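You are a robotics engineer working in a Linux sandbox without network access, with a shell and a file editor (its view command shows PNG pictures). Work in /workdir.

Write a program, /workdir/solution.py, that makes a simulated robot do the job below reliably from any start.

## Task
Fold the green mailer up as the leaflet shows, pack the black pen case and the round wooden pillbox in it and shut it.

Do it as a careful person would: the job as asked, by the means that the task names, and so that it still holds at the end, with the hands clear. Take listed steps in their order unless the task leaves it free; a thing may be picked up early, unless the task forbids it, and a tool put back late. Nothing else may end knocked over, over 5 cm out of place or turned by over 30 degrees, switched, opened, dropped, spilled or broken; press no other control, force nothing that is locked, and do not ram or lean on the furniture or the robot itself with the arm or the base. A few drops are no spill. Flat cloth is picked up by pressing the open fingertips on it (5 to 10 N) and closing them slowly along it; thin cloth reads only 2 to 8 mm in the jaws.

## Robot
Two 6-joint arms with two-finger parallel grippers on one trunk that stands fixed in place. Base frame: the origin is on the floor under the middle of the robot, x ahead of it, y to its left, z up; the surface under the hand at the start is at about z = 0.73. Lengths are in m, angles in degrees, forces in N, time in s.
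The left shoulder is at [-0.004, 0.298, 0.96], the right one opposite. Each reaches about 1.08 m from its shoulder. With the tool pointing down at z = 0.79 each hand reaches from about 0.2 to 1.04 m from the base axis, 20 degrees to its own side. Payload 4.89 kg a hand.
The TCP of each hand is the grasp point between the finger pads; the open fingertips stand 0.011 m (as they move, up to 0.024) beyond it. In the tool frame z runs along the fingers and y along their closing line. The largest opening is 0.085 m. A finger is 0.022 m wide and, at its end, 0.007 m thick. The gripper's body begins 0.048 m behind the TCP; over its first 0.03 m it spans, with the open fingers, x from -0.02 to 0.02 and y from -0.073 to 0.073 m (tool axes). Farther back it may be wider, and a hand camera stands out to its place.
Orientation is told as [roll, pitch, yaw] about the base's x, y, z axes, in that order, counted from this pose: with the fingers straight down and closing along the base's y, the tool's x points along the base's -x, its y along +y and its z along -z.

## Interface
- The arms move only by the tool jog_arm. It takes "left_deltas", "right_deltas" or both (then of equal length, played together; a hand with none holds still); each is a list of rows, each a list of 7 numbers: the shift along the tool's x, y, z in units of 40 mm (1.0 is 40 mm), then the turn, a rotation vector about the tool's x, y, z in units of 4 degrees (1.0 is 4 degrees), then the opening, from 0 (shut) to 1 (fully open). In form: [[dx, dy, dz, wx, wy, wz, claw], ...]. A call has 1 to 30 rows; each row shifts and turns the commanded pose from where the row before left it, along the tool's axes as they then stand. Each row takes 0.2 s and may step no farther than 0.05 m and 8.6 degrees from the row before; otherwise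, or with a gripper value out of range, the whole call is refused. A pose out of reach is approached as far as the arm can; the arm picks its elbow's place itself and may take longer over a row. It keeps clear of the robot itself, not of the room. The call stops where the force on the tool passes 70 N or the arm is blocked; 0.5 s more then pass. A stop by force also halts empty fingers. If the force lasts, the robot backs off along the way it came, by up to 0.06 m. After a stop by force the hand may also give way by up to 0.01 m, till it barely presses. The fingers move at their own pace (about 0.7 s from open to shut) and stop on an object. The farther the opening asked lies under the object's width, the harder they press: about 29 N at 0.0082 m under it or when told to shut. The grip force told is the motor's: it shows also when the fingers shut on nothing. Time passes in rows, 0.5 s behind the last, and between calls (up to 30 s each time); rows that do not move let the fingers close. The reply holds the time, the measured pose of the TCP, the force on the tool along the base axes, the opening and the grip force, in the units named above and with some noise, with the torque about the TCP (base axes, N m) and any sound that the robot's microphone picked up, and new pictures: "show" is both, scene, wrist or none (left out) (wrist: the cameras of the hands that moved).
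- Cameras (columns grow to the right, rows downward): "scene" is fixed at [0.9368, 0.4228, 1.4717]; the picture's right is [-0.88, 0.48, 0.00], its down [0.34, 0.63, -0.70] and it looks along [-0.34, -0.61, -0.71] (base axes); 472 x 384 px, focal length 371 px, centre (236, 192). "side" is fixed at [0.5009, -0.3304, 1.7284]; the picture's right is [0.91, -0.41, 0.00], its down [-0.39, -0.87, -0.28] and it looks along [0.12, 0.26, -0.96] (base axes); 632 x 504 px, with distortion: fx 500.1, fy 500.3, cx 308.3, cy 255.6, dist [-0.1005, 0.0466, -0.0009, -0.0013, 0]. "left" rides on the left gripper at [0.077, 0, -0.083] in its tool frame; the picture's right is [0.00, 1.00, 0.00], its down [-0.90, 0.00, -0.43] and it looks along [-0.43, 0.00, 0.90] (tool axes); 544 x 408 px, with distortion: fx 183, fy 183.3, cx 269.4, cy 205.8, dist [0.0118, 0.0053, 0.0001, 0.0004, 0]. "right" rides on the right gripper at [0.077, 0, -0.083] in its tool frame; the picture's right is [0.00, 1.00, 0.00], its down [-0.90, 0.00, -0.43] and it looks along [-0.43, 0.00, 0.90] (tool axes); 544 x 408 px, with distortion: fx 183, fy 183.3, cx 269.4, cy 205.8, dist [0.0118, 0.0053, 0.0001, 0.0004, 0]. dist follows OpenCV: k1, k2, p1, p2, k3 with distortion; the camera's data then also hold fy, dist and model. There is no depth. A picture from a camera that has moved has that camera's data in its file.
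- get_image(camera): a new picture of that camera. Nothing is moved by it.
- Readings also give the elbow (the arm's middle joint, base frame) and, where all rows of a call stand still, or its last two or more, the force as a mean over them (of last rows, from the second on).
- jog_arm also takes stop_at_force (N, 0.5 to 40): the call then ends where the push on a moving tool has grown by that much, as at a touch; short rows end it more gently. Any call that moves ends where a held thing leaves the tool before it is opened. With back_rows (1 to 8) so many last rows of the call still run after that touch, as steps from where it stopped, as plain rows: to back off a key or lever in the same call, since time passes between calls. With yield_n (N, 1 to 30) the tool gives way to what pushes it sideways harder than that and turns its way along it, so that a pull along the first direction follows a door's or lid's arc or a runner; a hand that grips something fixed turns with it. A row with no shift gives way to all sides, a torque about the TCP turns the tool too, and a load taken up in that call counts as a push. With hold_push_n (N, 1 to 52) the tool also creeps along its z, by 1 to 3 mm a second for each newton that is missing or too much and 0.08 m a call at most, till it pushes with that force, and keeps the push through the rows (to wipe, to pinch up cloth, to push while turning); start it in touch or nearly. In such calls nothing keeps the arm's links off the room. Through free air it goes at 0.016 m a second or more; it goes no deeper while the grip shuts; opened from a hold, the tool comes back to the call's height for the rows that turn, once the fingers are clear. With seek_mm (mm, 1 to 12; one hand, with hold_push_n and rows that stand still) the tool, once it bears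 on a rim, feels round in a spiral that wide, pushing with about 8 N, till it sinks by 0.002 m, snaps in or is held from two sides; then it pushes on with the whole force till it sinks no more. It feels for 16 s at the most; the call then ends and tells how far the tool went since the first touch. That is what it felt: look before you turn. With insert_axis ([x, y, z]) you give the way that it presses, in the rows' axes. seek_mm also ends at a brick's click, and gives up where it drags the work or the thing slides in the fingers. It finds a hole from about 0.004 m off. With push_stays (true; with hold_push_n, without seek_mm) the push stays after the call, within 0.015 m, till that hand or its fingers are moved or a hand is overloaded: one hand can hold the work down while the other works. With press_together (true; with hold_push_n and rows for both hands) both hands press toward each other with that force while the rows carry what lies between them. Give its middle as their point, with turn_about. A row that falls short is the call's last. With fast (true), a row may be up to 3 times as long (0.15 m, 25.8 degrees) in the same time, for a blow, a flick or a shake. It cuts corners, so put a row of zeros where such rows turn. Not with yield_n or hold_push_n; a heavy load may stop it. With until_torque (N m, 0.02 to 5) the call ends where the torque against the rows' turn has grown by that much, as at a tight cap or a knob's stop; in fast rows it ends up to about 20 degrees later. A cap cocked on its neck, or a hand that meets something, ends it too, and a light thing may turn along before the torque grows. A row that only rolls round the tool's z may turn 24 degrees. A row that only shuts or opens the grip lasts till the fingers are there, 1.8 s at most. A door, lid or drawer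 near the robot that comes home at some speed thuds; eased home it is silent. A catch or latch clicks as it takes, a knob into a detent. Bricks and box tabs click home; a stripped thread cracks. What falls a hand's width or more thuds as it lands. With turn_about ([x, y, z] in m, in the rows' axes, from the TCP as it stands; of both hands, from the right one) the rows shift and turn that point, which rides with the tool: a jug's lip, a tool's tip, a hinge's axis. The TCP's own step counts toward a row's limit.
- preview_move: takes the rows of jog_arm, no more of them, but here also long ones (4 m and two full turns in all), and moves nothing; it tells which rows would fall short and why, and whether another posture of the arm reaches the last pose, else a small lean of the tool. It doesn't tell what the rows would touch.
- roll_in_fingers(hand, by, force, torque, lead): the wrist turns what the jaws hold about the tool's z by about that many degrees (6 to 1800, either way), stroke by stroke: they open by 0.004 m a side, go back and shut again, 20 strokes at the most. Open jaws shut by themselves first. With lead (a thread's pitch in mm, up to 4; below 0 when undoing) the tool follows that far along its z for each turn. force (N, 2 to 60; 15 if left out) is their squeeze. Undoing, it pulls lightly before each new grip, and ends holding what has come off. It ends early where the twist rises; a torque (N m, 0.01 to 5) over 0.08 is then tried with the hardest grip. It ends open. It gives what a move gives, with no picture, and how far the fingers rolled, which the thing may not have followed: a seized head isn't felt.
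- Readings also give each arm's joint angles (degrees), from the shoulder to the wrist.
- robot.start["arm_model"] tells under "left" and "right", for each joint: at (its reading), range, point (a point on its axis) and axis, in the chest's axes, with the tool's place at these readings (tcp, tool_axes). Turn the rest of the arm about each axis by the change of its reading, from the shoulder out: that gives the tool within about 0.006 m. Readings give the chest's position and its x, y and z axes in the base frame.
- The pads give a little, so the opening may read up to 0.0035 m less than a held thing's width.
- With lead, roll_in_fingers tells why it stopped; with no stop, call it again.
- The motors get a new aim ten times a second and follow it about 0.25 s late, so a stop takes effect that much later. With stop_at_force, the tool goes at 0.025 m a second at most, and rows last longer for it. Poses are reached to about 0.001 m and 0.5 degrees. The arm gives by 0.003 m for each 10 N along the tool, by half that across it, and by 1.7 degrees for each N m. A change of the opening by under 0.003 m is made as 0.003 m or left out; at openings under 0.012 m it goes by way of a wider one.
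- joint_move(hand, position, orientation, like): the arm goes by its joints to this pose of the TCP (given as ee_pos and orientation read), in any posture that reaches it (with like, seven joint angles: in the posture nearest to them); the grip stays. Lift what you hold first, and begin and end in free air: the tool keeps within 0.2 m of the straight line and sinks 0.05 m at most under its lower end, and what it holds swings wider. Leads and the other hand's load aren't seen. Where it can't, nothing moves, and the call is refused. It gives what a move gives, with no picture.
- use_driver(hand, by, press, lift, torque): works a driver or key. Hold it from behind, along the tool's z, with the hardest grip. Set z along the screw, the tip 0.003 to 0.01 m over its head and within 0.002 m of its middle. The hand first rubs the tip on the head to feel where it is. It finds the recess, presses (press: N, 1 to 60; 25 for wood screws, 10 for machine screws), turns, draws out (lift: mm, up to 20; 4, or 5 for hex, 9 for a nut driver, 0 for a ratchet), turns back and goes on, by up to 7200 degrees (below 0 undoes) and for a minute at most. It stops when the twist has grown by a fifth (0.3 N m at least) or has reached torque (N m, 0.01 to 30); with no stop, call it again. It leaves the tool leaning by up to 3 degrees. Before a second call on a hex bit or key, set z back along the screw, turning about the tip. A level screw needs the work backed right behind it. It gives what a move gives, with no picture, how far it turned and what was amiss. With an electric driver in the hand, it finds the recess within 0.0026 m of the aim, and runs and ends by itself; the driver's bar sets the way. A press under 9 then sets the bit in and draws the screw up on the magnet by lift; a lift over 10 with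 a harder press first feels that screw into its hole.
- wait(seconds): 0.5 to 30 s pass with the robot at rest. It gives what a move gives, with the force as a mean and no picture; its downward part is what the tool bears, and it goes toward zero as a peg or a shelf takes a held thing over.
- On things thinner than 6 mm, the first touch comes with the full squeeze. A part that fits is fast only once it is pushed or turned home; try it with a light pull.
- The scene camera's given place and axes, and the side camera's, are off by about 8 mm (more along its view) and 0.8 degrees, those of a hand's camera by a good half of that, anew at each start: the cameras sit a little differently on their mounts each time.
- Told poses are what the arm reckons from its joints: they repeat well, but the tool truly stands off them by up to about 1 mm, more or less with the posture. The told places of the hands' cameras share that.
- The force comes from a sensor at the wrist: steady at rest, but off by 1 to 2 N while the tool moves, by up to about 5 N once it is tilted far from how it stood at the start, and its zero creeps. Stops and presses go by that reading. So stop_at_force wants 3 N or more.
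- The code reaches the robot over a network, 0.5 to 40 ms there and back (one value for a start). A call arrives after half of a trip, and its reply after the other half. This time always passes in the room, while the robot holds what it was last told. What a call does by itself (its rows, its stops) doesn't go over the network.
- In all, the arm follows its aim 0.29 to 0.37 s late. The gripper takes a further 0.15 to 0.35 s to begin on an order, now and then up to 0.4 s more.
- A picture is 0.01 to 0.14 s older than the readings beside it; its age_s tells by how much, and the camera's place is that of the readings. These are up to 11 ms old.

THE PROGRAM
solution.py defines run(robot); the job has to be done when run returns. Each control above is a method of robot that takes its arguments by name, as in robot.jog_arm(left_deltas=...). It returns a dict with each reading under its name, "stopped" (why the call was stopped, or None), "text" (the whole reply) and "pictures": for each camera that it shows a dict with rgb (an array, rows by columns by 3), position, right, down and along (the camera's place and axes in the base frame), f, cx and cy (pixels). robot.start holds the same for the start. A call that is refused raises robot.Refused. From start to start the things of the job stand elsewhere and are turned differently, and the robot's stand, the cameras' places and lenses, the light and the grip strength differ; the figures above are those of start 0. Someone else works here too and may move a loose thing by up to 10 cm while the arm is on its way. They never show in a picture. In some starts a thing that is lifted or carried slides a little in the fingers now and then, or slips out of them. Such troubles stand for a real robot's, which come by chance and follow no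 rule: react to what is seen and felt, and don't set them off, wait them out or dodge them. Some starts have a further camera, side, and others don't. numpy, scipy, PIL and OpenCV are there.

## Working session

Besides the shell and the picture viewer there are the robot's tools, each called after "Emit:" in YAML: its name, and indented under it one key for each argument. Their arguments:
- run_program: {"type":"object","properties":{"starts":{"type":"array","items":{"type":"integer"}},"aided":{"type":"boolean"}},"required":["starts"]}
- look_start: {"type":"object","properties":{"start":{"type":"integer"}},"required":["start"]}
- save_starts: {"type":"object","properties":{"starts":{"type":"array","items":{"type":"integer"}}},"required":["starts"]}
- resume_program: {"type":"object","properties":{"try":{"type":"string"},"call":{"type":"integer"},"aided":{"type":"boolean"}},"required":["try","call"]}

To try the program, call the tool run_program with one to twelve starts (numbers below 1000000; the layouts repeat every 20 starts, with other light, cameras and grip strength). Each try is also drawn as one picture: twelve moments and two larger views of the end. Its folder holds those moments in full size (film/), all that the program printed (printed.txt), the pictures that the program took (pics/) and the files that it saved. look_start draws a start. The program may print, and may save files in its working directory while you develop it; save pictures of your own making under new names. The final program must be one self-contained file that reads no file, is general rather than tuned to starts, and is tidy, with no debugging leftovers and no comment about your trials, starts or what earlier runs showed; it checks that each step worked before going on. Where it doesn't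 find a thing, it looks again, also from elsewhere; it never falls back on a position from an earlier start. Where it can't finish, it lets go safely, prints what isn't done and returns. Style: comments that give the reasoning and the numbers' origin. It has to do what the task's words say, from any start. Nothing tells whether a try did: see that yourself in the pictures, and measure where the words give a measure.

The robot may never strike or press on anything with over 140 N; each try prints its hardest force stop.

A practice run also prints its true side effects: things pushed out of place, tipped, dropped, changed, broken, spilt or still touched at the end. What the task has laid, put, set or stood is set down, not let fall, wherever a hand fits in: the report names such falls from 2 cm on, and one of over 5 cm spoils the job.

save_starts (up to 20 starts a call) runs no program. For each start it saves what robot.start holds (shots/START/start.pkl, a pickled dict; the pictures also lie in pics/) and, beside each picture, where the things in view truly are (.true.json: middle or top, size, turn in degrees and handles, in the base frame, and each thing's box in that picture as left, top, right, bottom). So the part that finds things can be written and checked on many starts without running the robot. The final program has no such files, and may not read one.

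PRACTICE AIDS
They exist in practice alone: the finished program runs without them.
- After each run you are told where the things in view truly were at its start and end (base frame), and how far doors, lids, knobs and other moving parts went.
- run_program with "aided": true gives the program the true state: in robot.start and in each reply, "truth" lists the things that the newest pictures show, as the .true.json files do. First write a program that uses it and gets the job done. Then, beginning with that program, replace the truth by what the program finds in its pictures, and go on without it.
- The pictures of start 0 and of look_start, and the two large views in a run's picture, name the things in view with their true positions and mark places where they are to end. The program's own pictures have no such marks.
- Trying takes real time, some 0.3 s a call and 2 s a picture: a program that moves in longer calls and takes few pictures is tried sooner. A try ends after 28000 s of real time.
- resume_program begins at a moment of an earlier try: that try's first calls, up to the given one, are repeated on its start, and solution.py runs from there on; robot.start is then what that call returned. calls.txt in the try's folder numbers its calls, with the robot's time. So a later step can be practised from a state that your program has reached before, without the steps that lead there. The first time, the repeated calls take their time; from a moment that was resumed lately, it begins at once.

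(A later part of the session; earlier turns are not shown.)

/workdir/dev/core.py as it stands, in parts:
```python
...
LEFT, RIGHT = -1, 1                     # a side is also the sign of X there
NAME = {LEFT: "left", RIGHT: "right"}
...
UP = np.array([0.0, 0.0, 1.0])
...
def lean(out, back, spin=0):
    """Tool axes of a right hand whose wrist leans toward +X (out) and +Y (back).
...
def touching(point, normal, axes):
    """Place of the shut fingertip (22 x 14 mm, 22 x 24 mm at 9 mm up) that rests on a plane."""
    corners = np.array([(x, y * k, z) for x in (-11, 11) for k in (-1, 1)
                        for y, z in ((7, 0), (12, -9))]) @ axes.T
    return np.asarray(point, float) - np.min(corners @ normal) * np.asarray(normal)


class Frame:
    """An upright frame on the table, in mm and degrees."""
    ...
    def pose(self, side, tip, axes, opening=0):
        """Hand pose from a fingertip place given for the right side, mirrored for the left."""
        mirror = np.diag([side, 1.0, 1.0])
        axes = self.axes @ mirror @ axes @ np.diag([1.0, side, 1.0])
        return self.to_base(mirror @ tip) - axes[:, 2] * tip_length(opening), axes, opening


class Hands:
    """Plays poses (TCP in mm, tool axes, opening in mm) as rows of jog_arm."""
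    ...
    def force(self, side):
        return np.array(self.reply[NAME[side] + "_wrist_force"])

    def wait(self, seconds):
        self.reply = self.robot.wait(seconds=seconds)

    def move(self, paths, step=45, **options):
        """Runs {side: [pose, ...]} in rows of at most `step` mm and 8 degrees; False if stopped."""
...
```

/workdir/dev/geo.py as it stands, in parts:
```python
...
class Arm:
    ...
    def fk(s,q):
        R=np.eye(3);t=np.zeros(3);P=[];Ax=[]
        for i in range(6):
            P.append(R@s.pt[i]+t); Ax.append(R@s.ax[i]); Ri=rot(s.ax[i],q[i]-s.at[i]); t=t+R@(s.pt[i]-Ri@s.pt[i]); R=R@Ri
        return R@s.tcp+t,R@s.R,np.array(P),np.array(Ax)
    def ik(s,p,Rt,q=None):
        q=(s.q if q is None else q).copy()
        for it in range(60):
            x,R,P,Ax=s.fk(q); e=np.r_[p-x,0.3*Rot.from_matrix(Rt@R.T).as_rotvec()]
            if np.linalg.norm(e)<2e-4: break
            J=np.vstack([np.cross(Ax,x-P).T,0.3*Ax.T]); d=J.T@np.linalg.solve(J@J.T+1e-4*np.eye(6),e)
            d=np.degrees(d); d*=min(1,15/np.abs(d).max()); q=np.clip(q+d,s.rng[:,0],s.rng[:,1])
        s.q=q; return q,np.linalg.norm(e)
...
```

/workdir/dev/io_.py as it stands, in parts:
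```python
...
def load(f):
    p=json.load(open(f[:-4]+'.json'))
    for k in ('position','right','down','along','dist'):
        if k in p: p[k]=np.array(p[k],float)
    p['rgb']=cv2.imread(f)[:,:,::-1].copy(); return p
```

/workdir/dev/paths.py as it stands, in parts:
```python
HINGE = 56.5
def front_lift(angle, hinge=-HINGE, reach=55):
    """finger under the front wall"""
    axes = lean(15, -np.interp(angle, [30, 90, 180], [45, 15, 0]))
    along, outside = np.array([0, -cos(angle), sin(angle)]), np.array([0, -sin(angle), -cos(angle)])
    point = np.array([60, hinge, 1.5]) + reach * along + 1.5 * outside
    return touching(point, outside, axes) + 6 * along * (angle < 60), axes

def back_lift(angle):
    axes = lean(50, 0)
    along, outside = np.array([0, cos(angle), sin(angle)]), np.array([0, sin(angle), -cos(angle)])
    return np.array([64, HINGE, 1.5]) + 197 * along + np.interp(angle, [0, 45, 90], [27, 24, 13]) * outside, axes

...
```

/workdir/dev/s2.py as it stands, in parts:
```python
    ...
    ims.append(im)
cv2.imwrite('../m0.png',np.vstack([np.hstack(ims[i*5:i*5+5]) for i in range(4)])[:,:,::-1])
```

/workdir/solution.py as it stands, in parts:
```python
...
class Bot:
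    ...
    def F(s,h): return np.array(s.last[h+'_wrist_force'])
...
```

```bash
cd /workdir/dev; cat > dbg.py <<'E'

np.set_printoptions(precision=1, suppress=True, linewidth=200)
SHORT={'front wall':'F','back wall':'B','lid':'lid','tuck flap':'flap'}
for _s in ('left','right'):
    for _a,_b in (('front ear','fe'),('back ear','be'),('outer wall','out'),('wall top','top'),('inner wall','in'),('lid wing','wing')): SHORT[_s+' '+_a]=_b+_s[0].upper()
def truth(H,tag='',cams=('side','scene'),box=None):
    o={}
    for c in cams:
        r=H.robot.get_image(camera=c); T=r.get('truth') or []
        if isinstance(T,dict): T=T.get('things',[])
        for t in T:
            n=t['name'].replace('green mailer ','')
            if 'now' in t: o[SHORT.get(n,n)]=t['now']
            elif t['name']=='green mailer': o['base']=t
            elif 'pen' in n: o['pen']=t
            elif 'pill' in n: o['pill']=t
    b=o.get('base')
    print(f"[{tag}] t={H.reply['time_s']:.0f}",b and (b['centre'],b['yaw'],b['tilt']),' '.join(f'{k}={v:.0f}' for k,v in sorted(o.items()) if isinstance(v,float) and abs(v)>1),
          'FL',H.force(LEFT) if box is None else H.force(LEFT)@box.axes,'FR',H.force(RIGHT) if box is None else H.force(RIGHT)@box.axes)
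    return o
def true_box(H,tag='',cams=('side','scene')):
    b=truth(H,tag,cams)['base']; return Frame(b['centre'][0]*1000,b['centre'][1]*1000,730,b['yaw'])
_mv=Hands.move
def _move(self,paths,step=45,**o):
    ok=_mv(self,paths,step,**o)
    if not ok: print('STOP',self.reply['stopped'][:150])
    t=self.reply['text']
    for line in t.split('\n'):
        if any(k in line.lower() for k in ('sound','click','short','thud')): print('  >>',line[:200])
    return ok
Hands.move=_move
E
cat > x1.py <<'E'
def go(H,box,side,*poses,**kw): return H.move({side:[box.pose(side,np.array(p[0],float),*p[1:]) for p in poses]},**kw)
def press(H,box,side,x,y,axes,high=110,depth=10):
    p=touching((x,y,3),UP,axes)
    go(H,box,side,((x,y,high),axes),(p+(0,0,6),axes)); f=H.force(side)[2]
    go(H,box,side,(p-(0,0,depth),axes),step=6); print('press',side,H.force(side)[2]-f)
def lift_off(H,box,side,high=110):
    p,axes,w=H.aim[side]; p=p.copy(); p[2]=box.origin[2]+high+20
    H.move({side:[(H.aim[side][0]+(0,0,16),axes,w),(p,axes,w)]})
def run(robot):
    H=Hands(robot); box=true_box(H)
    goal=Frame(473,-23,730,-90); A=lean(15,0)
    for k in range(2):
        P=touching((125,25,3),UP,A)
        H.move({s:[box.pose(s,P+(0,0,40),A),box.pose(s,P+(0,0,4),A),box.pose(s,P-(0,0,4),A)] for s in NAME}); print(H.force(LEFT),H.force(RIGHT))
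        H.move({s:[goal.pose(s,P-(0,0,4),A)] for s in NAME},step=10); print(H.force(LEFT),H.force(RIGHT))
        H.move({s:[goal.pose(s,P+(0,0,6),A),goal.pose(s,P+(0,0,40),A)] for s in NAME})
        box=true_box(H,'drag')
        if np.linalg.norm(box.origin-goal.origin)<2.5: break
    # pre-bend
    press(H,box,LEFT,30,80,lean(25,5),high=60)
    p,a=front_lift(-4,HINGE,168)
    go(H,box,RIGHT,((110,-150,50),a),((60,-150,-25),a),(p,a),*[front_lift(x,HINGE,168) for x in range(0,39,6)],*[front_lift(36,HINGE,168)]*3)
    truth(H,'prebend',box=box)
    go(H,box,RIGHT,*[front_lift(x,HINGE,168) for x in range(30,-5,-6)],front_lift(-10))
    lift_off(H,box,LEFT,40)
    press(H,box,LEFT,40,12,lean(25,0),high=45)
    box=true_box(H,'held')
    go(H,box,RIGHT,*[front_lift(x) for x in range(-10,131,10)]); truth(H,'front',box=box); H.wait(20)
    go(H,box,RIGHT,*[front_lift(x) for x in range(120,49,-10)]); truth(H,'front rest',box=box)
    p,a=back_lift(11)
    go(H,box,RIGHT,((110,-120,90),a),((170,0,110),a),(p+(60,0,50),a),(p+(25,0,8),a),(p,a)); truth(H,'under flap',box=box)
    go(H,box,RIGHT,*[back_lift(x) for x in range(15,76,10)]); truth(H,'back 75',box=box)
    go(H,box,RIGHT,*[back_lift(x) for x in range(65,24,-10)]); truth(H,'back rest',box=box)
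    lift_off(H,box,LEFT,90)
    press(H,box,LEFT,180,5,lean(35,0),high=90)
    go(H,box,RIGHT,*[back_lift(x) for x in range(30,131,10)]); truth(H,'back 130',box=box); H.wait(20)
    go(H,box,RIGHT,*[back_lift(x) for x in range(120,59,-10)]); truth(H,'back rest',box=box)
    p,a=back_lift(60); go(H,box,RIGHT,(p+(110,0,0),a))
    lift_off(H,box,LEFT,90)
    truth(H,'end',box=box)
E
cat > b.sh <<'E'
#!/bin/bash
cd /workdir/dev; cat "$@" > ../solution.py; python -c "import ast;ast.parse(open('../solution.py').read())" && echo built
E
chmod +x b.sh; ./b.sh core.py paths.py dbg.py x1.py
```

```text
built
```

Emit:
run_program:
  starts: [17]
  aided: true

```text
start 17: the program ran to its end; ended at 78 s after 53 calls; force stops 0; side effects: none; picture: runs/015_start17/film.png
truly, at the start (base frame, m): green mailer middle [0.522, -0.023, 0.731], turned -88.0 degrees; black pen case middle [0.785, -0.282, 0.739], turned 151.0 degrees; green mailer inside top [0.526, -0.023, 0.733], turned -88.0 degrees; round wooden pillbox middle [0.658, -0.239, 0.74], turned 148.0 degrees; green mailer left outer wall middle [0.519, 0.103, 0.731], turned to -0.0 degrees (shut 90.0, open 0.0); green mailer left back ear middle [0.606, 0.095, 0.731], turned to 0.0 degrees (shut 90.0, open 0.0); green mailer left wall top middle [0.518, 0.139, 0.731], turned to 0.0 degrees (shut 90.0, open 0.0); green mailer back wall middle [0.611, -0.02, 0.731], turned to -0.0 degrees (shut 90.0, open 0.0); green mailer left inner wall middle [0.517, 0.174, 0.731], turned to 0.0 degrees (shut 90.0, open 0.0); green mailer left front ear middle [0.431, 0.09, 0.731], turned to -0.0 degrees (shut 90.0, open 0.0); green mailer left lid wing middle [0.696, 0.088, 0.731], turned to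 0.0 degrees (shut 90.0, open 0.0); green mailer front wall middle [0.433, -0.025, 0.731], turned to -0.0 degrees (shut 90.0, open 0.0); green mailer lid middle [0.698, -0.018, 0.731], turned to -0.0 degrees (shut 90.0, open 0.0); green mailer right back ear middle [0.613, -0.135, 0.731], turned to 0.0 degrees (shut 90.0, open 0.0); green mailer right outer wall middle [0.525, -0.149, 0.731], turned to -0.0 degrees (shut 90.0, open 0.0); green mailer right inner wall middle [0.527, -0.22, 0.731], turned to 0.0 degrees (shut 90.0, open 0.0)
truly, at the end (base frame, m): green mailer middle [0.475, -0.022, 0.732], turned -90.0 degrees; black pen case middle [0.785, -0.282, 0.739], turned 151.0 degrees; green mailer inside top [0.479, -0.022, 0.733], turned -90.0 degrees; round wooden pillbox middle [0.658, -0.239, 0.74], turned 148.0 degrees; green mailer left inner wall middle [0.476, 0.175, 0.732], turned to 0.2 degrees (shut 90.0, open 0.0); green mailer left wall top middle [0.475, 0.139, 0.732], turned to -0.2 degrees (shut 90.0, open 0.0); green mailer left outer wall middle [0.475, 0.104, 0.732], turned to 0.0 degrees (shut 90.0, open 0.0); green mailer left back ear middle [0.563, 0.093, 0.732], turned to 0.0 degrees (shut 90.0, open 0.0); green mailer left front ear middle [0.388, 0.093, 0.732], turned to 0.0 degrees (shut 90.0, open 0.0); green mailer left lid wing middle [0.652, 0.083, 0.732], turned to 0.0 degrees (shut 90.0, open 0.0); green mailer back wall middle [0.565, -0.023, 0.732], turned to -0.0 degrees (shut 90.0, open 0.0); green mailer front wall middle [0.387, -0.022, 0.731], turned to -0.0 degrees (shut 90.0, open 0.0); knurled brass nut middle [0.59, 0.395, 0.745], turned -90.0 degrees; green mailer lid middle [0.652, -0.023, 0.732], turned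 to 0.0 degrees (shut 90.0, open 0.0); steel bush middle [0.645, 0.395, 0.744], turned -90.0 degrees; green mailer right front ear middle [0.388, -0.137, 0.731], turned to 0.0 degrees (shut 90.0, open 0.0)
truly, parts that move: green mailer left outer wall turns from 90 (shut) to 0 (open) degrees: -0 at the start, -0 to -0 on the way, 0 at the end; green mailer left back ear turns from 90 (shut) to 0 (open) degrees: 0 at the start, 0 to 0 on the way, 0 at the end; green mailer left wall top turns from 90 (shut) to 0 (open) degrees: 0 at the start, -0.2 to 0.1 on the way, -0.2 at the end; green mailer back wall turns from 90 (shut) to 0 (open) degrees: -0 at the start, -0 to -0 on the way, -0 at the end; green mailer left inner wall turns from 90 (shut) to 0 (open) degrees: 0 at the start, 0 to 0.2 on the way, 0.2 at the end; green mailer left front ear turns from 90 (shut) to 0 (open) degrees: -0 at the start, -0 to -0 on the way, 0 at the end; green mailer left lid wing turns from 90 (shut) to 0 (open) degrees: 0 at the start, 0 to 0 on the way, 0 at the end; green mailer front wall turns from 90 (shut) to 0 (open) degrees: -0 at the start, -0 to -0 on the way, -0 at the end
[] t=0 ([0.522, -0.023, 0.731], -88.0, 0)  FL [0. 0. 0.] FR [0. 0. 0.]
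[-1.1  1.5  5.1] [-1.8 -0.1  6.1]
[1.9 1.1 4.5] [ 2.3 -0.2  6.5]
[drag] t=6 ([0.48, -0.023, 0.732], -90.0, 0)  FL [ 0.1  0.4 -0.6] FR [-0.7  0.2  0. ]
[-2.7  0.8  5. ] [-2.6  0.6  5. ]
[2.1 0.8 4.2] [1.5 0.7 6.3]
[drag] t=9 ([0.475, -0.023, 0.732], -90.0, 0)  FL [-1.1 -0.4 -0.5] FR [-0.6  0.3 -0.1]
press -1 16.5
  >> right hand out of reach, approached as far as the arm can: row 6 (row 6: the arm would meet the robot's body; short by 0.028 m and 7.0 degrees)
[prebend] t=14 ([0.475, -0.023, 0.732], -90.0, 0)  FL [-1.7 -5.  16.3] FR [-0.3 -1.4 -0.4]
  >> right hand out of reach, approached as far as the arm can: row 1 (row 1: the arm would meet the robot's body; short by 0.017 m and 3.0 degrees)
press -1 15.5
[held] t=19 ([0.475, -0.023, 0.731], -90.0, 0)  FL [-3.6  1.1 15.2] FR [-1.8  0.8 -0.3]
  >> right hand out of reach, approached as far as the arm can: row 2 (row 2: the arm would meet the robot's body; short by 0.011 m and 0.0 degrees)
[front] t=20 ([0.475, -0.023, 0.731], -90.0, 0)  FL [-0.8 -3.6 15.7] FR [-0.9 -1.3 -0.4]
  >> right hand out of reach, approached as far as the arm can: row 1 (row 1: the arm would meet the robot's body; short by 0.011 m and 2.0 degrees)
[front rest] t=41 ([0.475, -0.023, 0.731], -90.0, 0)  FL [-0.9 -2.9 15.4] FR [-1.1 -1.3 -0.4]
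  >> right hand out of reach, approached as far as the arm can: row 1 (row 1: the arm would meet the robot's body; short by 0.011 m and 7.0 degrees)
[under flap] t=42 ([0.475, -0.023, 0.731], -90.0, 0)  FL [-0.9 -3.  15.5] FR [-1.  -1.2 -0.6]
[back 75] t=44 ([0.475, -0.023, 0.731], -90.0, 0)  FL [-1.2 -2.8 15.7] FR [-0.1 -1.5  0. ]
[back rest] t=46 ([0.475, -0.023, 0.731], -90.0, 0)  FL [-0.7 -3.  14.7] FR [-0.9 -1.9  0.4]
press -1 19.4
  >> right hand out of reach, approached as far as the arm can: row 6 (row 6: the arm would meet the robot's body; short by 0.012 m and 0.0 degrees)
[back 130] t=52 ([0.475, -0.023, 0.732], -90.0, 0)  FL [ 0.2 -4.2 18.5] FR [-0.  -0.9  0.5]
[back rest] t=75 ([0.475, -0.023, 0.732], -90.0, 0)  FL [ 0.2 -4.  18.4] FR [-0.5 -1.8 -0.1]
STOP stopped in row 3 (right hand): the arm was blocked; the commanded pose is now the measured one
[end] t=78 ([0.475, -0.022, 0.732], -90.0, 0)  FL [-0.8 -0.9 -0.9] FR [-0.9 -1.4  0. ]
```

```bash
cd /workdir/dev
cat > x2.py <<'E'
import pickle,itertools,re
def prev(H,side,poses):
    cur=H.aim[side]; rows=[]
    for p,a,w in poses:
        rows.append([*(cur[1].T@(p-cur[0])/40).tolist(),*(Rotation.from_matrix(cur[1].T@a).as_rotvec(degrees=True)/4).tolist(),w/85]); cur=(p,a,w)
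    return H.robot.preview_move(**{NAME[side]+'_deltas':rows})
def run(robot):
    H=Hands(robot); F=Frame(0,0,730,-90)
    H.move({s:[F.pose(s,np.array([350.,500,200]),lean(0,0))] for s in NAME})
    first=True
    for X in (30,70,230):
      for out,back,spin in ((0,0,0),(0,-22,0),(0,-22,90),(30,-20,0),(30,-20,90),(45,-20,0),(45,-20,45),(45,-20,90),(45,-20,-45),(50,0,0),(50,0,90),(50,-10,0),(15,-45,0)):
        a=lean(out,back,spin); ys=list(range(440,179,-20))
        r=prev(H,RIGHT,[F.pose(RIGHT,np.array([X,500.,100]),a)]+[F.pose(RIGHT,np.array([X,y,-20.]),a) for y in ys])
        if first: print({k:v for k,v in r.items() if k!='pictures'}); first=False
        m=re.search(r'row (\d+)',r['text']); why=re.search(r'\(row \d+: ([^;)]*)',r['text'])
        print(X,(out,back,spin),'first bad x',([500]+ys)[int(m.group(1))-1] if m else None, why and why.group(1)[:50])
E
./b.sh core.py paths.py dbg.py x2.py
```

```text
built
```

Emit:
run_program:
  starts: [3]
  aided: true

```text
start 3: the program ran to its end; ended at 3 s after 40 calls; force stops 0; side effects: none; picture: runs/016_start3/film.png
truly, at the start (base frame, m): green mailer middle [0.682, 0.003, 0.731], turned -78.0 degrees; black pen case middle [0.892, -0.365, 0.739], turned 115.0 degrees; green mailer inside top [0.686, 0.004, 0.733], turned -78.0 degrees; round wooden pillbox middle [0.627, -0.365, 0.74], turned 109.0 degrees; green mailer left front ear middle [0.573, 0.098, 0.731], turned to -0.0 degrees (shut 90.0, open 0.0); green mailer front wall middle [0.595, -0.015, 0.731], turned to 0.0 degrees (shut 90.0, open 0.0); green mailer left outer wall middle [0.657, 0.126, 0.731], turned to -0.0 degrees (shut 90.0, open 0.0); green mailer left wall top middle [0.649, 0.161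, 0.731], turned to 0.0 degrees (shut 90.0, open 0.0); green mailer left inner wall middle [0.642, 0.196, 0.731], turned to 0.0 degrees (shut 90.0, open 0.0); green mailer right front ear middle [0.62, -0.128, 0.731], turned to -0.0 degrees (shut 90.0, open 0.0); green mailer right inner wall middle [0.723, -0.19, 0.731], turned to 0.0 degrees (shut 90.0, open 0.0); green mailer right wall top middle [0.715, -0.156, 0.731], turned to 0.0 degrees (shut 90.0, open 0.0); green mailer left back ear middle [0.745, 0.133, 0.731], turned to 0.0 degrees (shut 90.0, open 0.0); green mailer back wall middle [0.77, 0.021, 0.731], turned to -0.0 degrees (shut 90.0, open 0.0); green mailer right outer wall middle [0.708, -0.12, 0.731], turned to -0.0 degrees (shut 90.0, open 0.0); green mailer right back ear middle [0.792, -0.092, 0.731], turned to 0.0 degrees (shut 90.0, open 0.0)
truly, at the end (base frame, m): green mailer middle [0.682, 0.003, 0.731], turned -78.0 degrees; black pen case middle [0.892, -0.365, 0.739], turned 115.0 degrees; green mailer inside top [0.686, 0.004, 0.733], turned -78.0 degrees; round wooden pillbox middle [0.627, -0.365, 0.74], turned 109.0 degrees; knurled brass nut middle [0.69, 0.345, 0.745], turned -90.0 degrees; steel bush middle [0.69, 0.395, 0.744], turned -90.0 degrees; green mailer left inner wall middle [0.642, 0.196, 0.731], turned to 0.0 degrees (shut 90.0, open 0.0); steel bush middle [0.745, 0.345, 0.744], turned -90.0 degrees; steel bush middle [0.745, 0.395, 0.744], turned -90.0 degrees; green mailer left wall top middle [0.649, 0.161, 0.731], turned to 0.0 degrees (shut 90.0, open 0.0); small peg board middle [0.745, 0.37, 0.737], turned -90.0 degrees; green mailer right front ear middle [0.62, -0.128, 0.731], turned to -0.0 degrees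 (shut 90.0, open 0.0); green mailer left front ear middle [0.573, 0.098, 0.731], turned to -0.0 degrees (shut 90.0, open 0.0); green mailer left outer wall middle [0.657, 0.126, 0.731], turned to -0.0 degrees (shut 90.0, open 0.0); green mailer right inner wall middle [0.723, -0.19, 0.731], turned to 0.0 degrees (shut 90.0, open 0.0); black spacer middle [0.8, 0.345, 0.747], turned -90.0 degrees
truly, parts that move: green mailer left front ear turns from 90 (shut) to 0 (open) degrees: -0 at the start, -0 to -0 on the way, -0 at the end; green mailer front wall turns from 90 (shut) to 0 (open) degrees: 0 at the start, 0 to 0 on the way, 0 at the end; green mailer left outer wall turns from 90 (shut) to 0 (open) degrees: -0 at the start, -0 to -0 on the way, -0 at the end; green mailer left wall top turns from 90 (shut) to 0 (open) degrees: 0 at the start, 0 to 0 on the way, 0 at the end; green mailer left inner wall turns from 90 (shut) to 0 (open) degrees: 0 at the start, 0 to 0 on the way, 0 at the end; green mailer right front ear turns from 90 (shut) to 0 (open) degrees: -0 at the start, -0 to -0 on the way, -0 at the end; green mailer right inner wall turns from 90 (shut) to 0 (open) degrees: 0 at the start, 0 to 0 on the way, 0 at the end; green mailer right wall top turns from 90 (shut) to 0 (open) degrees: 0 at the start, 0 to 0 on the way, 0 at the end
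dy
30 (0, -22, 90) first bad x 240 the arm would meet the robot's body
30 (30, -20, 0) first bad x 280 the arm would meet the robot's body
30 (30, -20, 90) first bad x 240 the arm would meet the robot's body
30 (45, -20, 0) first bad x 360 the arm would meet the robot's body
30 (45, -20, 45) first bad x 360 the arm would meet the robot's body
30 (45, -20, 90) first bad x 360 the arm would meet the robot's body
30 (45, -20, -45) first bad x 360 the arm would meet the robot's body
30 (50, 0, 0) first bad x 260 the arm would meet the robot's body
30 (50, 0, 90) first bad x 260 the arm would meet the robot's body
30 (50, -10, 0) first bad x 320 the arm would meet the robot's body
30 (15, -45, 0) first bad x 440 the arm would meet the robot's body
70 (0, 0, 0) first bad x None None
70 (0, -22, 0) first bad x 280 the arm would meet the robot's body
70 (0, -22, 90) first bad x 240 the arm would meet the robot's body
70 (30, -20, 0) first bad x 300 the arm would meet the robot's body
70 (30, -20, 90) first bad x 300 the arm would meet the robot's body
70 (45, -20, 0) first bad x 360 the arm would meet the robot's body
70 (45, -20, 45) first bad x 360 the arm would meet the robot's body
70 (45, -20, 90) first bad x 360 the arm would meet the robot's body
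70 (45, -20, -45) first bad x 360 the arm would meet the robot's body
70 (50, 0, 0) first bad x 300 the arm would meet the robot's body
70 (50, 0, 90) first bad x 300 the arm would meet the robot's body
70 (50, -10, 0) first bad x 340 the arm would meet the robot's body
70 (15, -45, 0) first bad x 440 the arm would meet the robot's body
230 (0, 0, 0) first bad x 260 the arm would meet the robot's body
230 (0, -22, 0) first bad x 340 the arm would meet the robot's body
230 (0, -22, 90) first bad x 340 the arm would meet the robot's body
230 (30, -20, 0) first bad x 400 the arm would meet the robot's body
230 (30, -20, 90) first bad x 400 the arm would meet the robot's body
230 (45, -20, 0) first bad x 420 the arm would meet the robot's body
230 (45, -20, 45) first bad x 420 the arm would meet the robot's body
230 (45, -20, 90) first bad x 420 the arm would meet the robot's body
230 (45, -20, -45) first bad x 420 the arm would meet the robot's body
230 (50, 0, 0) first bad x 320 the arm would meet the robot's body
230 (50, 0, 90) first bad x 320 the arm would meet the robot's body
230 (50, -10, 0) first bad x 360 the arm would meet the robot's body
230 (15, -45, 0) first bad x 440 the arm would meet the robot's body
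```

```bash
cd /workdir/dev; head -5 ../runs/016_start3/printed.txt; cat > s4.py <<'E'
import geo,pickle,re,ast
exec(open('core.py').read())
np.set_printoptions(precision=0,suppress=True,linewidth=200)
st=pickle.load(open('../shots/3/start.pkl','rb')); m=st['arm_model']['right']
for k,v in m.items(): print(k,v)
arm=geo.Arm(st,'right'); F=Frame(0,0,730,-90); q0=arm.at.copy()
for l in open('../runs/016_start3/printed.txt'):
    g=re.match(r'(\d+) (\(.*\)) first bad x (\d+)',l)
    if not g: continue
    X,le,x=int(g[1]),ast.literal_eval(g[2]),int(g[3])
    p,a,w=F.pose(RIGHT,np.array([X,x+10,-20.]),lean(*le))
    q,e=arm.ik(p/1000,a,q0); _,R,P,Ax=arm.fk(q)
    print(X,le,x,'q',q,'w1',P[3]*1000,'w2',P[4]*1000,'w3',p-a[:,2]*242,round(e,3))
E
python s4.py
```

```text
{'stopped': None, 'text': 'every row is in reach', 'every row is in reach': '', 'truth': [{'name': 'green mailer', 'centre': [0.682, 0.003, 0.731], 'size': [0.186, 0.113, 0.003], 'yaw': -78.0, 'tilt': 0, 'foot_top_z': [0.73, 0.733]}, {'name': 'black pen case', 'centre': [0.892, -0.365, 0.739], 'size': [0.135, 0.036, 0.019], 'yaw': 115.0, 'tilt': 0, 'foot_top_z': [0.73, 0.749]}, {'name': 'green mailer inside', 'top': [0.686, 0.004, 0.733], 'size': [0.142, 0.086], 'yaw': -78.0}, {'name': 'round wooden pillbox', 'centre': [0.627, -0.365, 0.74], 'size': [0.051, 0.051, 0.02], 'yaw': 109.0, 'tilt': 0, 'foot_top_z': [0.73, 0.75]}, {'name': 'knurled brass nut', 'centre': [0.69, 0.345, 0.745], 'size': [0.024, 0.024, 0.014], 'yaw': -90.0, 'tilt': 0, 'foot_top_z': [0.738, 0.752]}, {'name': 'steel bush', 'centre': [0.69, 0.395, 0.744], 'size': [0.014, 0.014, 0.012], 'yaw': -90.0, 'tilt': 0, 'foot_top_z': [0.738, 0.75]}, {'name': 'green mailer left inner wall', 'centre': [0.642, 0.196, 0.731], 'handles': [[0.637, 0.22, 0.731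]], 'moves': 'turns', 'axis': [0.98, 0.2, 0.0], 'pivot': [0.649, 0.165, 0.731], 'now': 0.0, 'shut_open': [90.0, 0.0]}, {'name': 'steel bush', 'centre': [0.745, 0.345, 0.744], 'size': [0.014, 0.014, 0.012], 'yaw': -90.0, 'tilt': 0, 'foot_top_z': [0.738, 0.75]}, {'name': 'steel bush', 'centre': [0.745, 0.395, 0.744], 'size': [0.014, 0.014, 0.012], 'yaw': -90.0, 'tilt': 0, 'foot_top_z': [0.738, 0.75]}, {'name': 'green mailer left wall top', 'centre': [0.649, 0.161, 0.731], 'moves': 'turns', 'axis': [0.98, 0.2, 0.0], 'pivot': [0.65, 0.158, 0.731], 'now': 0.0, 'shut_open': [90.0, 0.0]}, {'name': 'small peg board', 'centre': [0.745, 0.37, 0.737], 'size': [0.09, 0.15, 0.014], 'yaw': -90.0, 'tilt': 0, 'foot_top_z': [0.73, 0.744]}, {'name': 'green mailer right front ear', 'centre': [0.62, -0.128, 0.731], 'handles': [[0.628, -0.146, 0.731]], 'moves': 'turns', 'axis': [-0.98, -0.2, 0.0], 'pivot': [0.613, -0.103, 0.731], 'now': -0.0, 'shut_open': [90.0, 0.0]}, {'name': 'green mailer left front ear', 'centre': [0.573, 0.098, 0.731], 'handles': [[0.573, 0.117, 0.731]], 'moves': 'turns', 'axis': [0.98, 0.2, 0.0], 'pivot': [0.576, 0.073, 0.731], 'now': -0.0, 'shut_open': [90.0, 0.0]}, {'name': 'green mailer right inner wall', 'centre': [0.723, -0.19, 0.731], 'handles': [[0.727, -0.214, 0.731]], 'moves': 'turns', 'axis': [-0.98, -0.2, 0.0], 'pivot': [0.716, -0.159, 0.731], 'now': 0.0, 'shut_open': [90.0, 0.0]}, {'name': 'green mailer left outer wall', 'centre': [0.657, 0.126, 0.731], 'moves': 'turns', 'axis': [0.98, 0.2, 0.0], 'pivot': [0.663, 0.094, 0.731], 'now': -0.0, 'shut_open': [90.0, 0.0]}, {'name': 'black spacer', 'centre': [0.8, 0.345, 0.747], 'size': [0.015, 0.015, 0.018], 'yaw': -90.0, 'tilt': 0, 'foot_top_z': [0.738, 0.756]}]}
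30 (0, 0, 0) first bad x None None
30 (0, -22, 0) first bad x 280 the arm would meet the robot's body
30 (0, -22, 90) first bad x 240 the arm would meet the robot's body
30 (30, -20, 0) first bad x 280 the arm would meet the robot's body
at [-2.52, 0.31, 0.0, 102.42, 102.68, 89.99, -2.48]
range [[-170.0, 170.0], [-95.0, 112.0], [0.0, 0.0], [2.0, 164.0], [-66.0, 273.0], [-170.0, 170.0], [-175.0, 175.0]]
point [[0.06, -0.42, 0.0], [0.0661, -0.2821, 0.0], [0.0661, -0.2821, 0.0], [0.0626, -0.4131, 0.425], [0.4446, -0.4299, 0.3386], [0.4502, -0.303, 0.3386], [0.55, -0.3074, 0.2385]]
axis [[0.0, 0.0, 1.0], [0.0439, 0.999, 0.0], [0.0, 0.0, 0.0], [0.0439, 0.999, 0.0], [-0.0439, -0.999, 0.0], [-0.999, 0.0439, 0.0009], [-0.0009, 0.0002, -1.0]]
slides [False, False, False, False, False, False, False]
tcp [0.5499, -0.3074, 0.0965]
tool_axes [[-1.0, 0.0007, 0.0009], [0.0007, 1.0, 0.0002], [-0.0009, 0.0002, -1.0]]
30 (0, -22, 0) 280 q [ 53.  32. 138. 184. 107.  50.] w1 [ 232. -184.  933.] w2 [ 131. -107.  933.] w3 [190. -30. 957.] 0.0
30 (0, -22, 90) 240 q [ 57.  31. 140. 184. 108. -35.] w1 [ 205. -181.  936.] w2 [  98. -112.  936.] w3 [150. -30. 957.] 0.0
30 (30, -20, 0) 280 q [ 34.  50. 152. 235.  77.  38.] w1 [ 206. -312.  869.] w2 [ 135. -207.  869.] w3 [ 203. -160.  925.] 0.0
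30 (30, -20, 90) 240 q [ 40.  52. 154. 241.  80. -47.] w1 [ 181. -311.  868.] w2 [ 100. -213.  868.] w3 [ 163. -160.  925.] 0.0
30 (45, -20, 0) 360 q [ 16.  59. 146. 242.  55.  28.] w1 [ 247. -359.  824.] w2 [ 211. -237.  824.] w3 [ 288. -214.  884.] 0.0
30 (45, -20, 45) 360 q [ 16.  59. 146. 242.  55. -17.] w1 [ 247. -359.  824.] w2 [ 211. -237.  824.] w3 [ 288. -214.  884.] 0.0
30 (45, -20, 90) 360 q [ 16.  59. 146. 242.  55. -62.] w1 [ 247. -359.  824.] w2 [ 211. -237.  824.] w3 [ 288. -214.  884.] 0.0
30 (45, -20, -45) 360 q [ 16.  59. 146. 242.  55.  73.] w1 [ 247. -359.  824.] w2 [ 211. -237.  824.] w3 [ 288. -214.  884.] 0.0
30 (50, 0, 0) 260 q [ 13.  58. 155. 227.  42.  20.] w1 [ 205. -379.  855.] w2 [ 176. -256.  855.] w3 [ 270. -234.  881.] 0.0
30 (50, 0, 90) 260 q [ 13.  58. 155. 227.  42. -70.] w1 [ 205. -379.  855.] w2 [ 176. -256.  855.] w3 [ 270. -234.  881.] 0.0
30 (50, -10, 0) 320 q [ 12.  60. 150. 236.  45.  23.] w1 [ 229. -376.  833.] w2 [ 202. -252.  833.] w3 [ 289. -233.  878.] 0.0
30 (15, -45, 0) 440 q [ 38.  55. 133. 234. 104.  32.] w1 [ 287. -235.  818.] w2 [ 209. -135.  818.] w3 [264. -92. 890.] 0.0
70 (0, -22, 0) 280 q [ 49.  32. 144. 191. 106.  46.] w1 [ 222. -226.  931.] w2 [ 126. -142.  931.] w3 [190. -70. 957.] 0.0
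70 (0, -22, 90) 240 q [ 54.  31. 146. 190. 108. -38.] w1 [ 195. -224.  934.] w2 [  93. -148.  934.] w3 [150. -70. 957.] 0.0
70 (30, -20, 0) 300 q [ 24.  52. 155. 240.  72.  29.] w1 [ 197. -351.  873.] w2 [ 145. -235.  873.] w3 [ 223. -200.  925.] 0.0
70 (30, -20, 90) 300 q [ 24.  52. 155. 240.  72. -61.] w1 [ 197. -351.  873.] w2 [ 145. -235.  873.] w3 [ 223. -200.  925.] 0.0
70 (45, -20, 0) 360 q [  8.  62. 151. 244.  50.  19.] w1 [ 220. -392.  832.] w2 [ 203. -266.  832.] w3 [ 288. -254.  884.] 0.0
70 (45, -20, 45) 360 q [  8.  62. 151. 244.  50. -26.] w1 [ 220. -392.  832.] w2 [ 203. -266.  832.] w3 [ 288. -254.  884.] 0.0
70 (45, -20, 90) 360 q [  8.  62. 151. 244.  50. -71.] w1 [ 220. -392.  832.] w2 [ 203. -266.  832.] w3 [ 288. -254.  884.] 0.0
70 (45, -20, -45) 360 q [  8.  62. 151. 244.  50.  64.] w1 [ 220. -392.  832.] w2 [ 203. -266.  832.] w3 [ 288. -254.  884.] 0.0
70 (50, 0, 0) 300 q [  3.  51. 155. 210.  40.   4.] w1 [ 216. -406.  875.] w2 [ 210. -279.  875.] w3 [ 310. -274.  881.] 0.0
70 (50, 0, 90) 300 q [  3.  51. 155. 210.  40. -86.] w1 [ 216. -406.  875.] w2 [ 210. -279.  875.] w3 [ 310. -274.  881.] 0.0
70 (50, -10, 0) 340 q [  3.  58. 153. 227.  41.  11.] w1 [ 221. -405.  848.] w2 [ 214. -278.  848.] w3 [ 309. -273.  878.] 0.0
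70 (15, -45, 0) 440 q [ 32.  56. 138. 241. 100.  28.] w1 [ 274. -276.  817.] w2 [ 206. -169.  817.] w3 [ 264. -132.  890.] 0.0
230 (0, 0, 0) 260 q [ 14.  17. 159. 176.  90.  14.] w1 [ 203. -377.  976.] w2 [ 173. -254.  976.] w3 [ 270. -230.  976.] 0.0
230 (0, -22, 0) 340 q [ 15.  39. 160. 220.  96.  14.] w1 [ 193. -377.  920.] w2 [ 160. -254.  921.] w3 [ 250. -230.  957.] 0.0
230 (0, -22, 90) 340 q [ 15.  39. 160. 220.  96. -76.] w1 [ 193. -377.  920.] w2 [ 160. -254.  920.] w3 [ 250. -230.  957.] 0.0
230 (30, -20, 0) 400 q [-17.  45. 160. 217.  56. -13.] w1 [ 192. -453.  905.] w2 [ 229. -332.  905.] w3 [ 323. -360.  925.] 0.0
230 (30, -20, 90) 400 q [ -17.   45.  160.  217.   56. -103.] w1 [ 192. -453.  905.] w2 [ 229. -332.  905.] w3 [ 323. -360.  925.] 0.0
230 (45, -20, 0) 420 q [-27.  47. 156. 201.  41. -28.] w1 [ 202. -483.  889.] w2 [ 259. -370.  889.] w3 [ 348. -414.  884.] 0.0
230 (45, -20, 45) 420 q [-27.  47. 156. 201.  41. -73.] w1 [ 202. -483.  889.] w2 [ 259. -370.  889.] w3 [ 348. -414.  884.] 0.0
230 (45, -20, 90) 420 q [ -27.   47.  156.  201.   41. -118.] w1 [ 202. -483.  889.] w2 [ 259. -370.  889.] w3 [ 348. -414.  884.] 0.0
230 (45, -20, -45) 420 q [-27.  47. 156. 201.  41.  17.] w1 [ 202. -483.  889.] w2 [ 259. -370.  889.] w3 [ 348. -414.  884.] 0.0
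230 (50, 0, 0) 320 q [-33.  32. 159. 158.  50. -45.] w1 [ 191. -495.  935.] w2 [ 259. -389.  935.] w3 [ 330. -434.  881.] 0.0
230 (50, 0, 90) 320 q [ -33.   32.  159.  158.   50. -135.] w1 [ 191. -495.  935.] w2 [ 259. -389.  935.] w3 [ 330. -434.  881.] 0.0
230 (50, -10, 0) 360 q [-32.  39. 160. 175.  44. -43.] w1 [ 184. -491.  918.] w2 [ 252. -384.  918.] w3 [ 329. -433.  878.] 0.0
230 (15, -45, 0) 440 q [ -2.  70. 153. 269.  75.   5.] w1 [ 190. -417.  819.] w2 [ 194. -290.  819.] w3 [ 264. -292.  890.] 0.0
```

View /workdir/runs/015_start17/film.png

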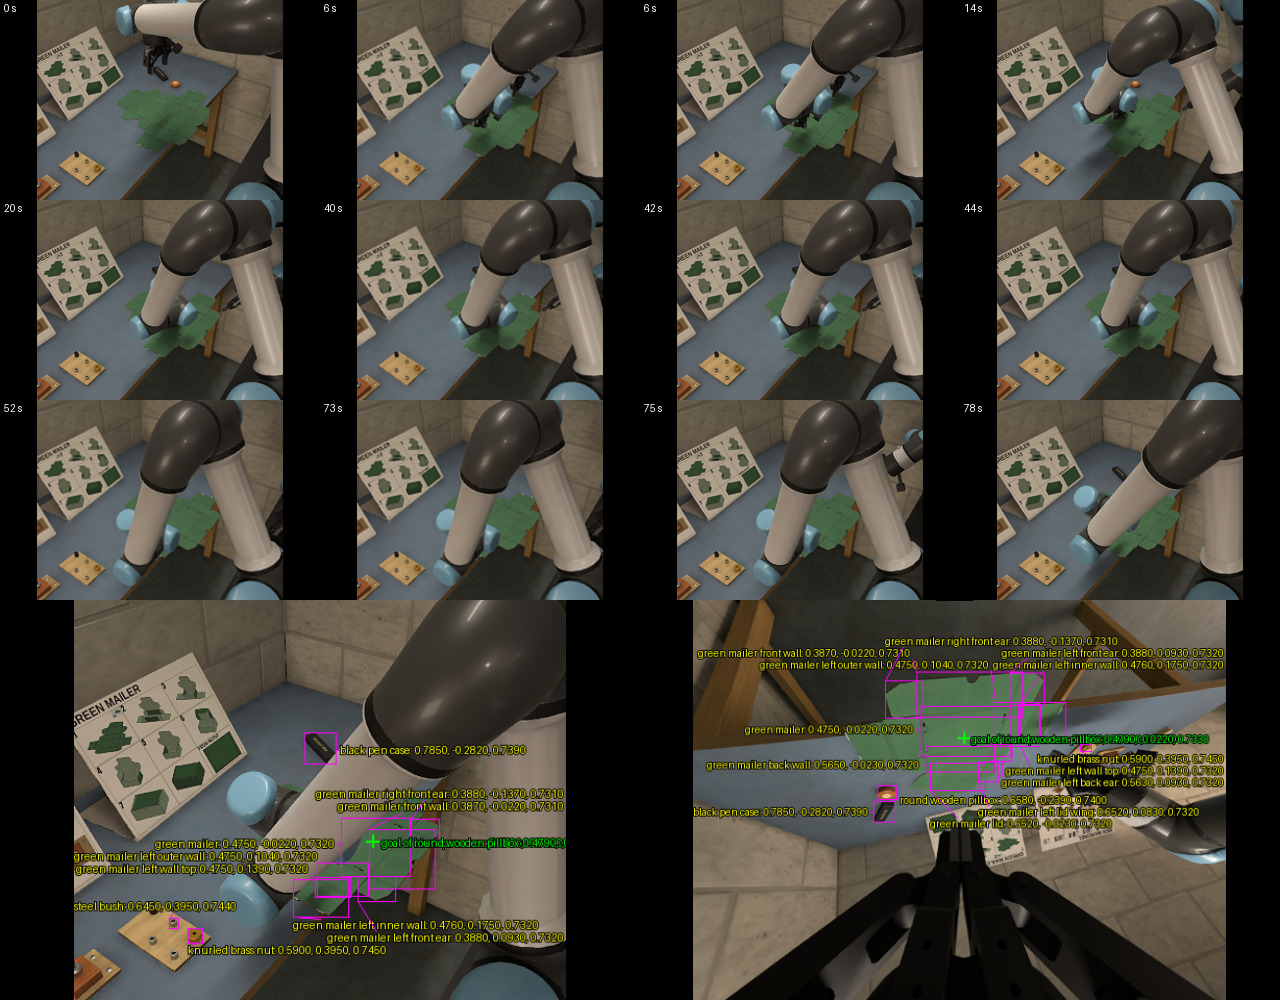

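```bash
cd /workdir/dev; cat > x2.py <<'E'
import pickle,itertools,re
def prev(H,side,poses):
    cur=H.aim[side]; rows=[]
    for p,a,w in poses:
        rows.append([*(cur[1].T@(p-cur[0])/40).tolist(),*(Rotation.from_matrix(cur[1].T@a).as_rotvec(degrees=True)/4).tolist(),w/85]); cur=(p,a,w)
    return H.robot.preview_move(**{NAME[side]+'_deltas':rows})
def run(robot):
    H=Hands(robot); F=Frame(0,0,730,-90)
    H.move({s:[F.pose(s,np.array([350. if s>0 else 600,600,250]),lean(0,0))] for s in NAME})
    rng=np.random.default_rng(0); out=[]
    for k in range(260):
        X=rng.uniform(-150,330); z=rng.uniform(-25,150); le=(rng.uniform(-30,60),rng.uniform(-55,25),rng.choice([0,0,90,-60]))
        if math.hypot(*le[:2])>65: continue
        a=lean(*le); ys=list(range(640,159,-20))
        r=prev(H,RIGHT,[F.pose(RIGHT,np.array([X,y,z]),a) for y in ys])
        out.append((X,z,le,ys,r['text']))
        if k<3: print(X,z,le,r['text'][:900])
    pickle.dump(out,open('prev.pkl','wb'))
E
./b.sh core.py paths.py dbg.py x2.py; grep -i -c "reach" ../runs/011_start17/calls.txt; head -c 1500 ../runs/011_start17/calls.txt
```

```text
built
0
1 2.2 s jog_arm
2 3.3 s jog_arm
3 4.2 s jog_arm
4 5.3 s jog_arm
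5 5.3 s get_image
6 7.4 s jog_arm
7 8.3 s jog_arm
8 9.8 s wait
9 11.1 s jog_arm
10 12.6 s wait
11 12.6 s get_image
12 13.5 s jog_arm
13 15.0 s wait
14 15.0 s get_image
15 15.9 s jog_arm
16 17.4 s wait
17 17.5 s get_image
18 18.6 s jog_arm
19 20.1 s wait
20 20.1 s get_image
21 21.4 s jog_arm
22 22.9 s wait
23 22.9 s get_image
24 24.4 s jog_arm
25 25.9 s wait
26 25.9 s get_image
27 27.6 s jog_arm
28 29.1 s wait
29 29.1 s get_image
30 30.9 s jog_arm
31 32.4 s wait
32 32.4 s get_image
33 34.1 s jog_arm
34 35.6 s wait
35 35.6 s get_image
36 36.9 s jog_arm
37 38.4 s wait
38 38.4 s get_image
39 39.7 s jog_arm
40 41.2 s wait
41 41.2 s get_image
42 42.5 s jog_arm
43 44.0 s wait
44 44.0 s get_image
45 45.2 s jog_arm
46 46.7 s wait
47 46.7 s get_image
48 47.8 s jog_arm
49 49.3 s wait
50 49.3 s get_image
51 50.4 s jog_arm
52 51.9 s wait
53 51.9 s get_image
54 53.0 s jog_arm
55 54.5 s wait
56 54.5 s get_image
57 55.6 s jog_arm
58 57.1 s wait
59 57.2 s get_image
60 58.3 s jog_arm
61 59.8 s wait
62 59.8 s get_image
63 61.1 s jog_arm
64 62.6 s wait
65 62.6 s get_image
66 63.9 s jog_arm
67 65.4 s wait
68 65.4 s get_image
69 66.5 s jog_arm
70 68.0 s wait
71 70.2 s jog_arm
72 74.9 s jog_arm
73 74.9 s get_image
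74 78.2 s jog_arm
75 78.2 s get_image
76 80.1 s jog_arm
77 80.1 s get_image
```

Emit:
run_program:
  starts: [3]

```text
start 3: the program ran to its end; ended at 8 s after 253 calls; force stops 0; side effects: none; picture: runs/017_start3/film.png
truly, at the start (base frame, m): green mailer middle [0.682, 0.003, 0.731], turned -78.0 degrees; black pen case middle [0.892, -0.365, 0.739], turned 115.0 degrees; green mailer inside top [0.686, 0.004, 0.733], turned -78.0 degrees; round wooden pillbox middle [0.627, -0.365, 0.74], turned 109.0 degrees; green mailer left front ear middle [0.573, 0.098, 0.731], turned to -0.0 degrees (shut 90.0, open 0.0); green mailer front wall middle [0.595, -0.015, 0.731], turned to 0.0 degrees (shut 90.0, open 0.0); green mailer left outer wall middle [0.657, 0.126, 0.731], turned to -0.0 degrees (shut 90.0, open 0.0); green mailer left wall top middle [0.649, 0.161, 0.731], turned to 0.0 degrees (shut 90.0, open 0.0); green mailer left inner wall middle [0.642, 0.196, 0.731], turned to 0.0 degrees (shut 90.0, open 0.0); green mailer right front ear middle [0.62, -0.128, 0.731], turned to -0.0 degrees (shut 90.0, open 0.0); green mailer right inner wall middle [0.723, -0.19, 0.731], turned to 0.0 degrees (shut 90.0, open 0.0); green mailer right wall top middle [0.715, -0.156, 0.731], turned to 0.0 degrees (shut 90.0, open 0.0); green mailer left back ear middle [0.745, 0.133, 0.731], turned to 0.0 degrees (shut 90.0, open 0.0); green mailer back wall middle [0.77, 0.021, 0.731], turned to -0.0 degrees (shut 90.0, open 0.0); green mailer right outer wall middle [0.708, -0.12, 0.731], turned to -0.0 degrees (shut 90.0, open 0.0); green mailer right back ear middle [0.792, -0.092, 0.731], turned to 0.0 degrees (shut 90.0, open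 0.0)
truly, at the end (base frame, m): green mailer middle [0.682, 0.003, 0.731], turned -78.0 degrees; black pen case middle [0.892, -0.365, 0.739], turned 115.0 degrees; green mailer inside top [0.686, 0.004, 0.733], turned -78.0 degrees; round wooden pillbox middle [0.627, -0.365, 0.74], turned 109.0 degrees; pale drilled blank middle [0.698, 0.662, 0.739], turned -110.0 degrees; green mailer right inner wall middle [0.723, -0.19, 0.731], turned to 0.0 degrees (shut 90.0, open 0.0); steel bush middle [0.69, 0.395, 0.744], turned -90.0 degrees; dark drilled blank middle [0.822, 0.662, 0.739], turned -76.0 degrees; green mailer right front ear middle [0.62, -0.128, 0.731], turned to -0.0 degrees (shut 90.0, open 0.0); green mailer right wall top middle [0.715, -0.156, 0.731], turned to 0.0 degrees (shut 90.0, open 0.0); steel bush middle [0.745, 0.395, 0.744], turned -90.0 degrees; green mailer right outer wall middle [0.708, -0.12, 0.731], turned to -0.0 degrees (shut 90.0, open 0.0); knurled brass nut middle [0.69, 0.345, 0.745], turned -90.0 degrees; small peg board middle [0.745, 0.37, 0.737], turned -90.0 degrees; steel bush middle [0.745, 0.345, 0.744], turned -90.0 degrees; black spacer middle [0.8, 0.345, 0.747], turned -90.0 degrees
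truly, parts that move: green mailer left front ear turns from 90 (shut) to 0 (open) degrees: -0 at the start, -0 to -0 on the way, -0 at the end; green mailer front wall turns from 90 (shut) to 0 (open) degrees: 0 at the start, 0 to 0 on the way, 0 at the end; green mailer left outer wall turns from 90 (shut) to 0 (open) degrees: -0 at the start, -0 to -0 on the way, -0 at the end; green mailer left wall top turns from 90 (shut) to 0 (open) degrees: 0 at the start, 0 to 0 on the way, 0 at the end; green mailer left inner wall turns from 90 (shut) to 0 (open) degrees: 0 at the start, 0 to 0 on the way, 0 at the end; green mailer right front ear turns from 90 (shut) to 0 (open) degrees: -0 at the start, -0 to -0 on the way, -0 at the end; green mailer right inner wall turns from 90 (shut) to 0 (open) degrees: 0 at the start, 0 to 0 on the way, 0 at the end; green mailer right wall top turns from 90 (shut) to 0 (open) degrees: 0 at the start, 0 to 0 on the way, 0 at the end
155.74160991429807 22.212674908677307 (-26.312382845742476, -53.67778915771767, np.int64(0)) right hand would fall short: row 9, 10, 11, 12, 13, 14, 15, 16, 17, 18, 19, 20, 21, 22, 23, 24, 25 (row 9: the arm would meet the robot's body; short by 0.004 m and 0.0 degrees; no clear posture reaches the last pose from here)
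288.12267709330644 81.16126075925648 (35.65469048855985, -11.510000682766169, np.int64(-60)) right hand would fall short: row 15, 16, 17, 18, 19, 20, 21, 22, 23, 24, 25 (row 15: the arm would meet the robot's body; short by 0.01 m and 0.0 degrees; no clear posture reaches the last pose from here)
298.8347634181288 117.77437197126812 (-29.75353498468667, 13.592342127005551, np.int64(90)) every row is in reach
```

```bash
cd /workdir/dev; ls ../runs/017_start3 ../runs/017_start3/*/ | head -30; cat > s4.py <<'E'
import geo,pickle,re,ast,glob
exec(open('core.py').read())
np.set_printoptions(precision=0,suppress=True,linewidth=200)
st=pickle.load(open('../shots/3/start.pkl','rb'))
arm=geo.Arm(st,'right'); F=Frame(0,0,730,-90); q0=arm.at.copy()
D=pickle.load(open(glob.glob('../runs/017_start3/**/prev.pkl',recursive=True)[0],'rb'))
rows=[];good=[]
for X,z,le,ys,t in D:
    m=re.search(r'row (\d+)',t); why=re.search(r'\(row \d+: ([^;)]*)',t); sh=re.search(r'short by ([\d.]+) m',t)
    q=q0
    n=int(m[1])-1 if m else len(ys)
    for y in ys[:n]:
        p,a,w=F.pose(RIGHT,np.array([X,y,z]),lean(*le)); q,e=arm.ik(p/1000,a,q); good.append(q.copy())
    if not m or n==0: continue
    x=ys[n]+float(sh[1])*1000
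    p,a,w=F.pose(RIGHT,np.array([X,x,z]),lean(*le)); q,e=arm.ik(p/1000,a,q); _,R,P,Ax=arm.fk(q)
    rows.append((q,P[3]*1000,P[4]*1000,p-a[:,2]*242,np.array([X,x,z,*le]),why[1][:22]))
pickle.dump((rows,good),open('lim.pkl','wb'))
im=np.full((700,1400,3),255,np.uint8)
for q in good:
    cv2.circle(im,(int((q[2]-80)*8),int(700-(q[3]-60)*3)),1,(200,200,200),-1)
for q,w1,w2,w3,v,why in rows:
    col=(0,0,255) if 'body' in why else (255,0,0)
    cv2.putText(im,'%d'%q[4],(int((q[2]-80)*8)-6,int(700-(q[3]-60)*3)+4),0,0.33,col)
    cv2.putText(im,'%d'%q[3],(int(750+w2[0]*1.5)-6,int(700-(w2[2]-760)*1.7)+4),0,0.33,col)
for k in range(60,290,20): cv2.putText(im,str(k),(0,700-(k-60)*3),0,0.4,0)
for k in range(80,170,10): cv2.putText(im,str(k),((k-80)*8,690),0,0.4,0)
for k in range(0,450,50): cv2.putText(im,str(k),(750+int(k*1.5),690),0,0.4,0)
for k in range(760,1160,50): cv2.putText(im,str(k),(720,int(700-(k-760)*1.7)),0,0.4,0)
cv2.imwrite('../m0.png',im)
E
python s4.py
```

```text
../runs/017_start3:
calls.txt
film
film.png
pics
prev.pkl
printed.txt
solution.py

../runs/017_start3/film/:
00_0s.png
01_0s.png
02_0s.png
03_5s.png
04_5s.png
05_5s.png
06_5s.png
07_5s.png
08_5s.png
09_8s.png
10_8s.png
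11_8s.png

../runs/017_start3/pics/:
000_left.json
000_left.png
000_right.json
000_right.png
000_scene.json
000_scene.png
```

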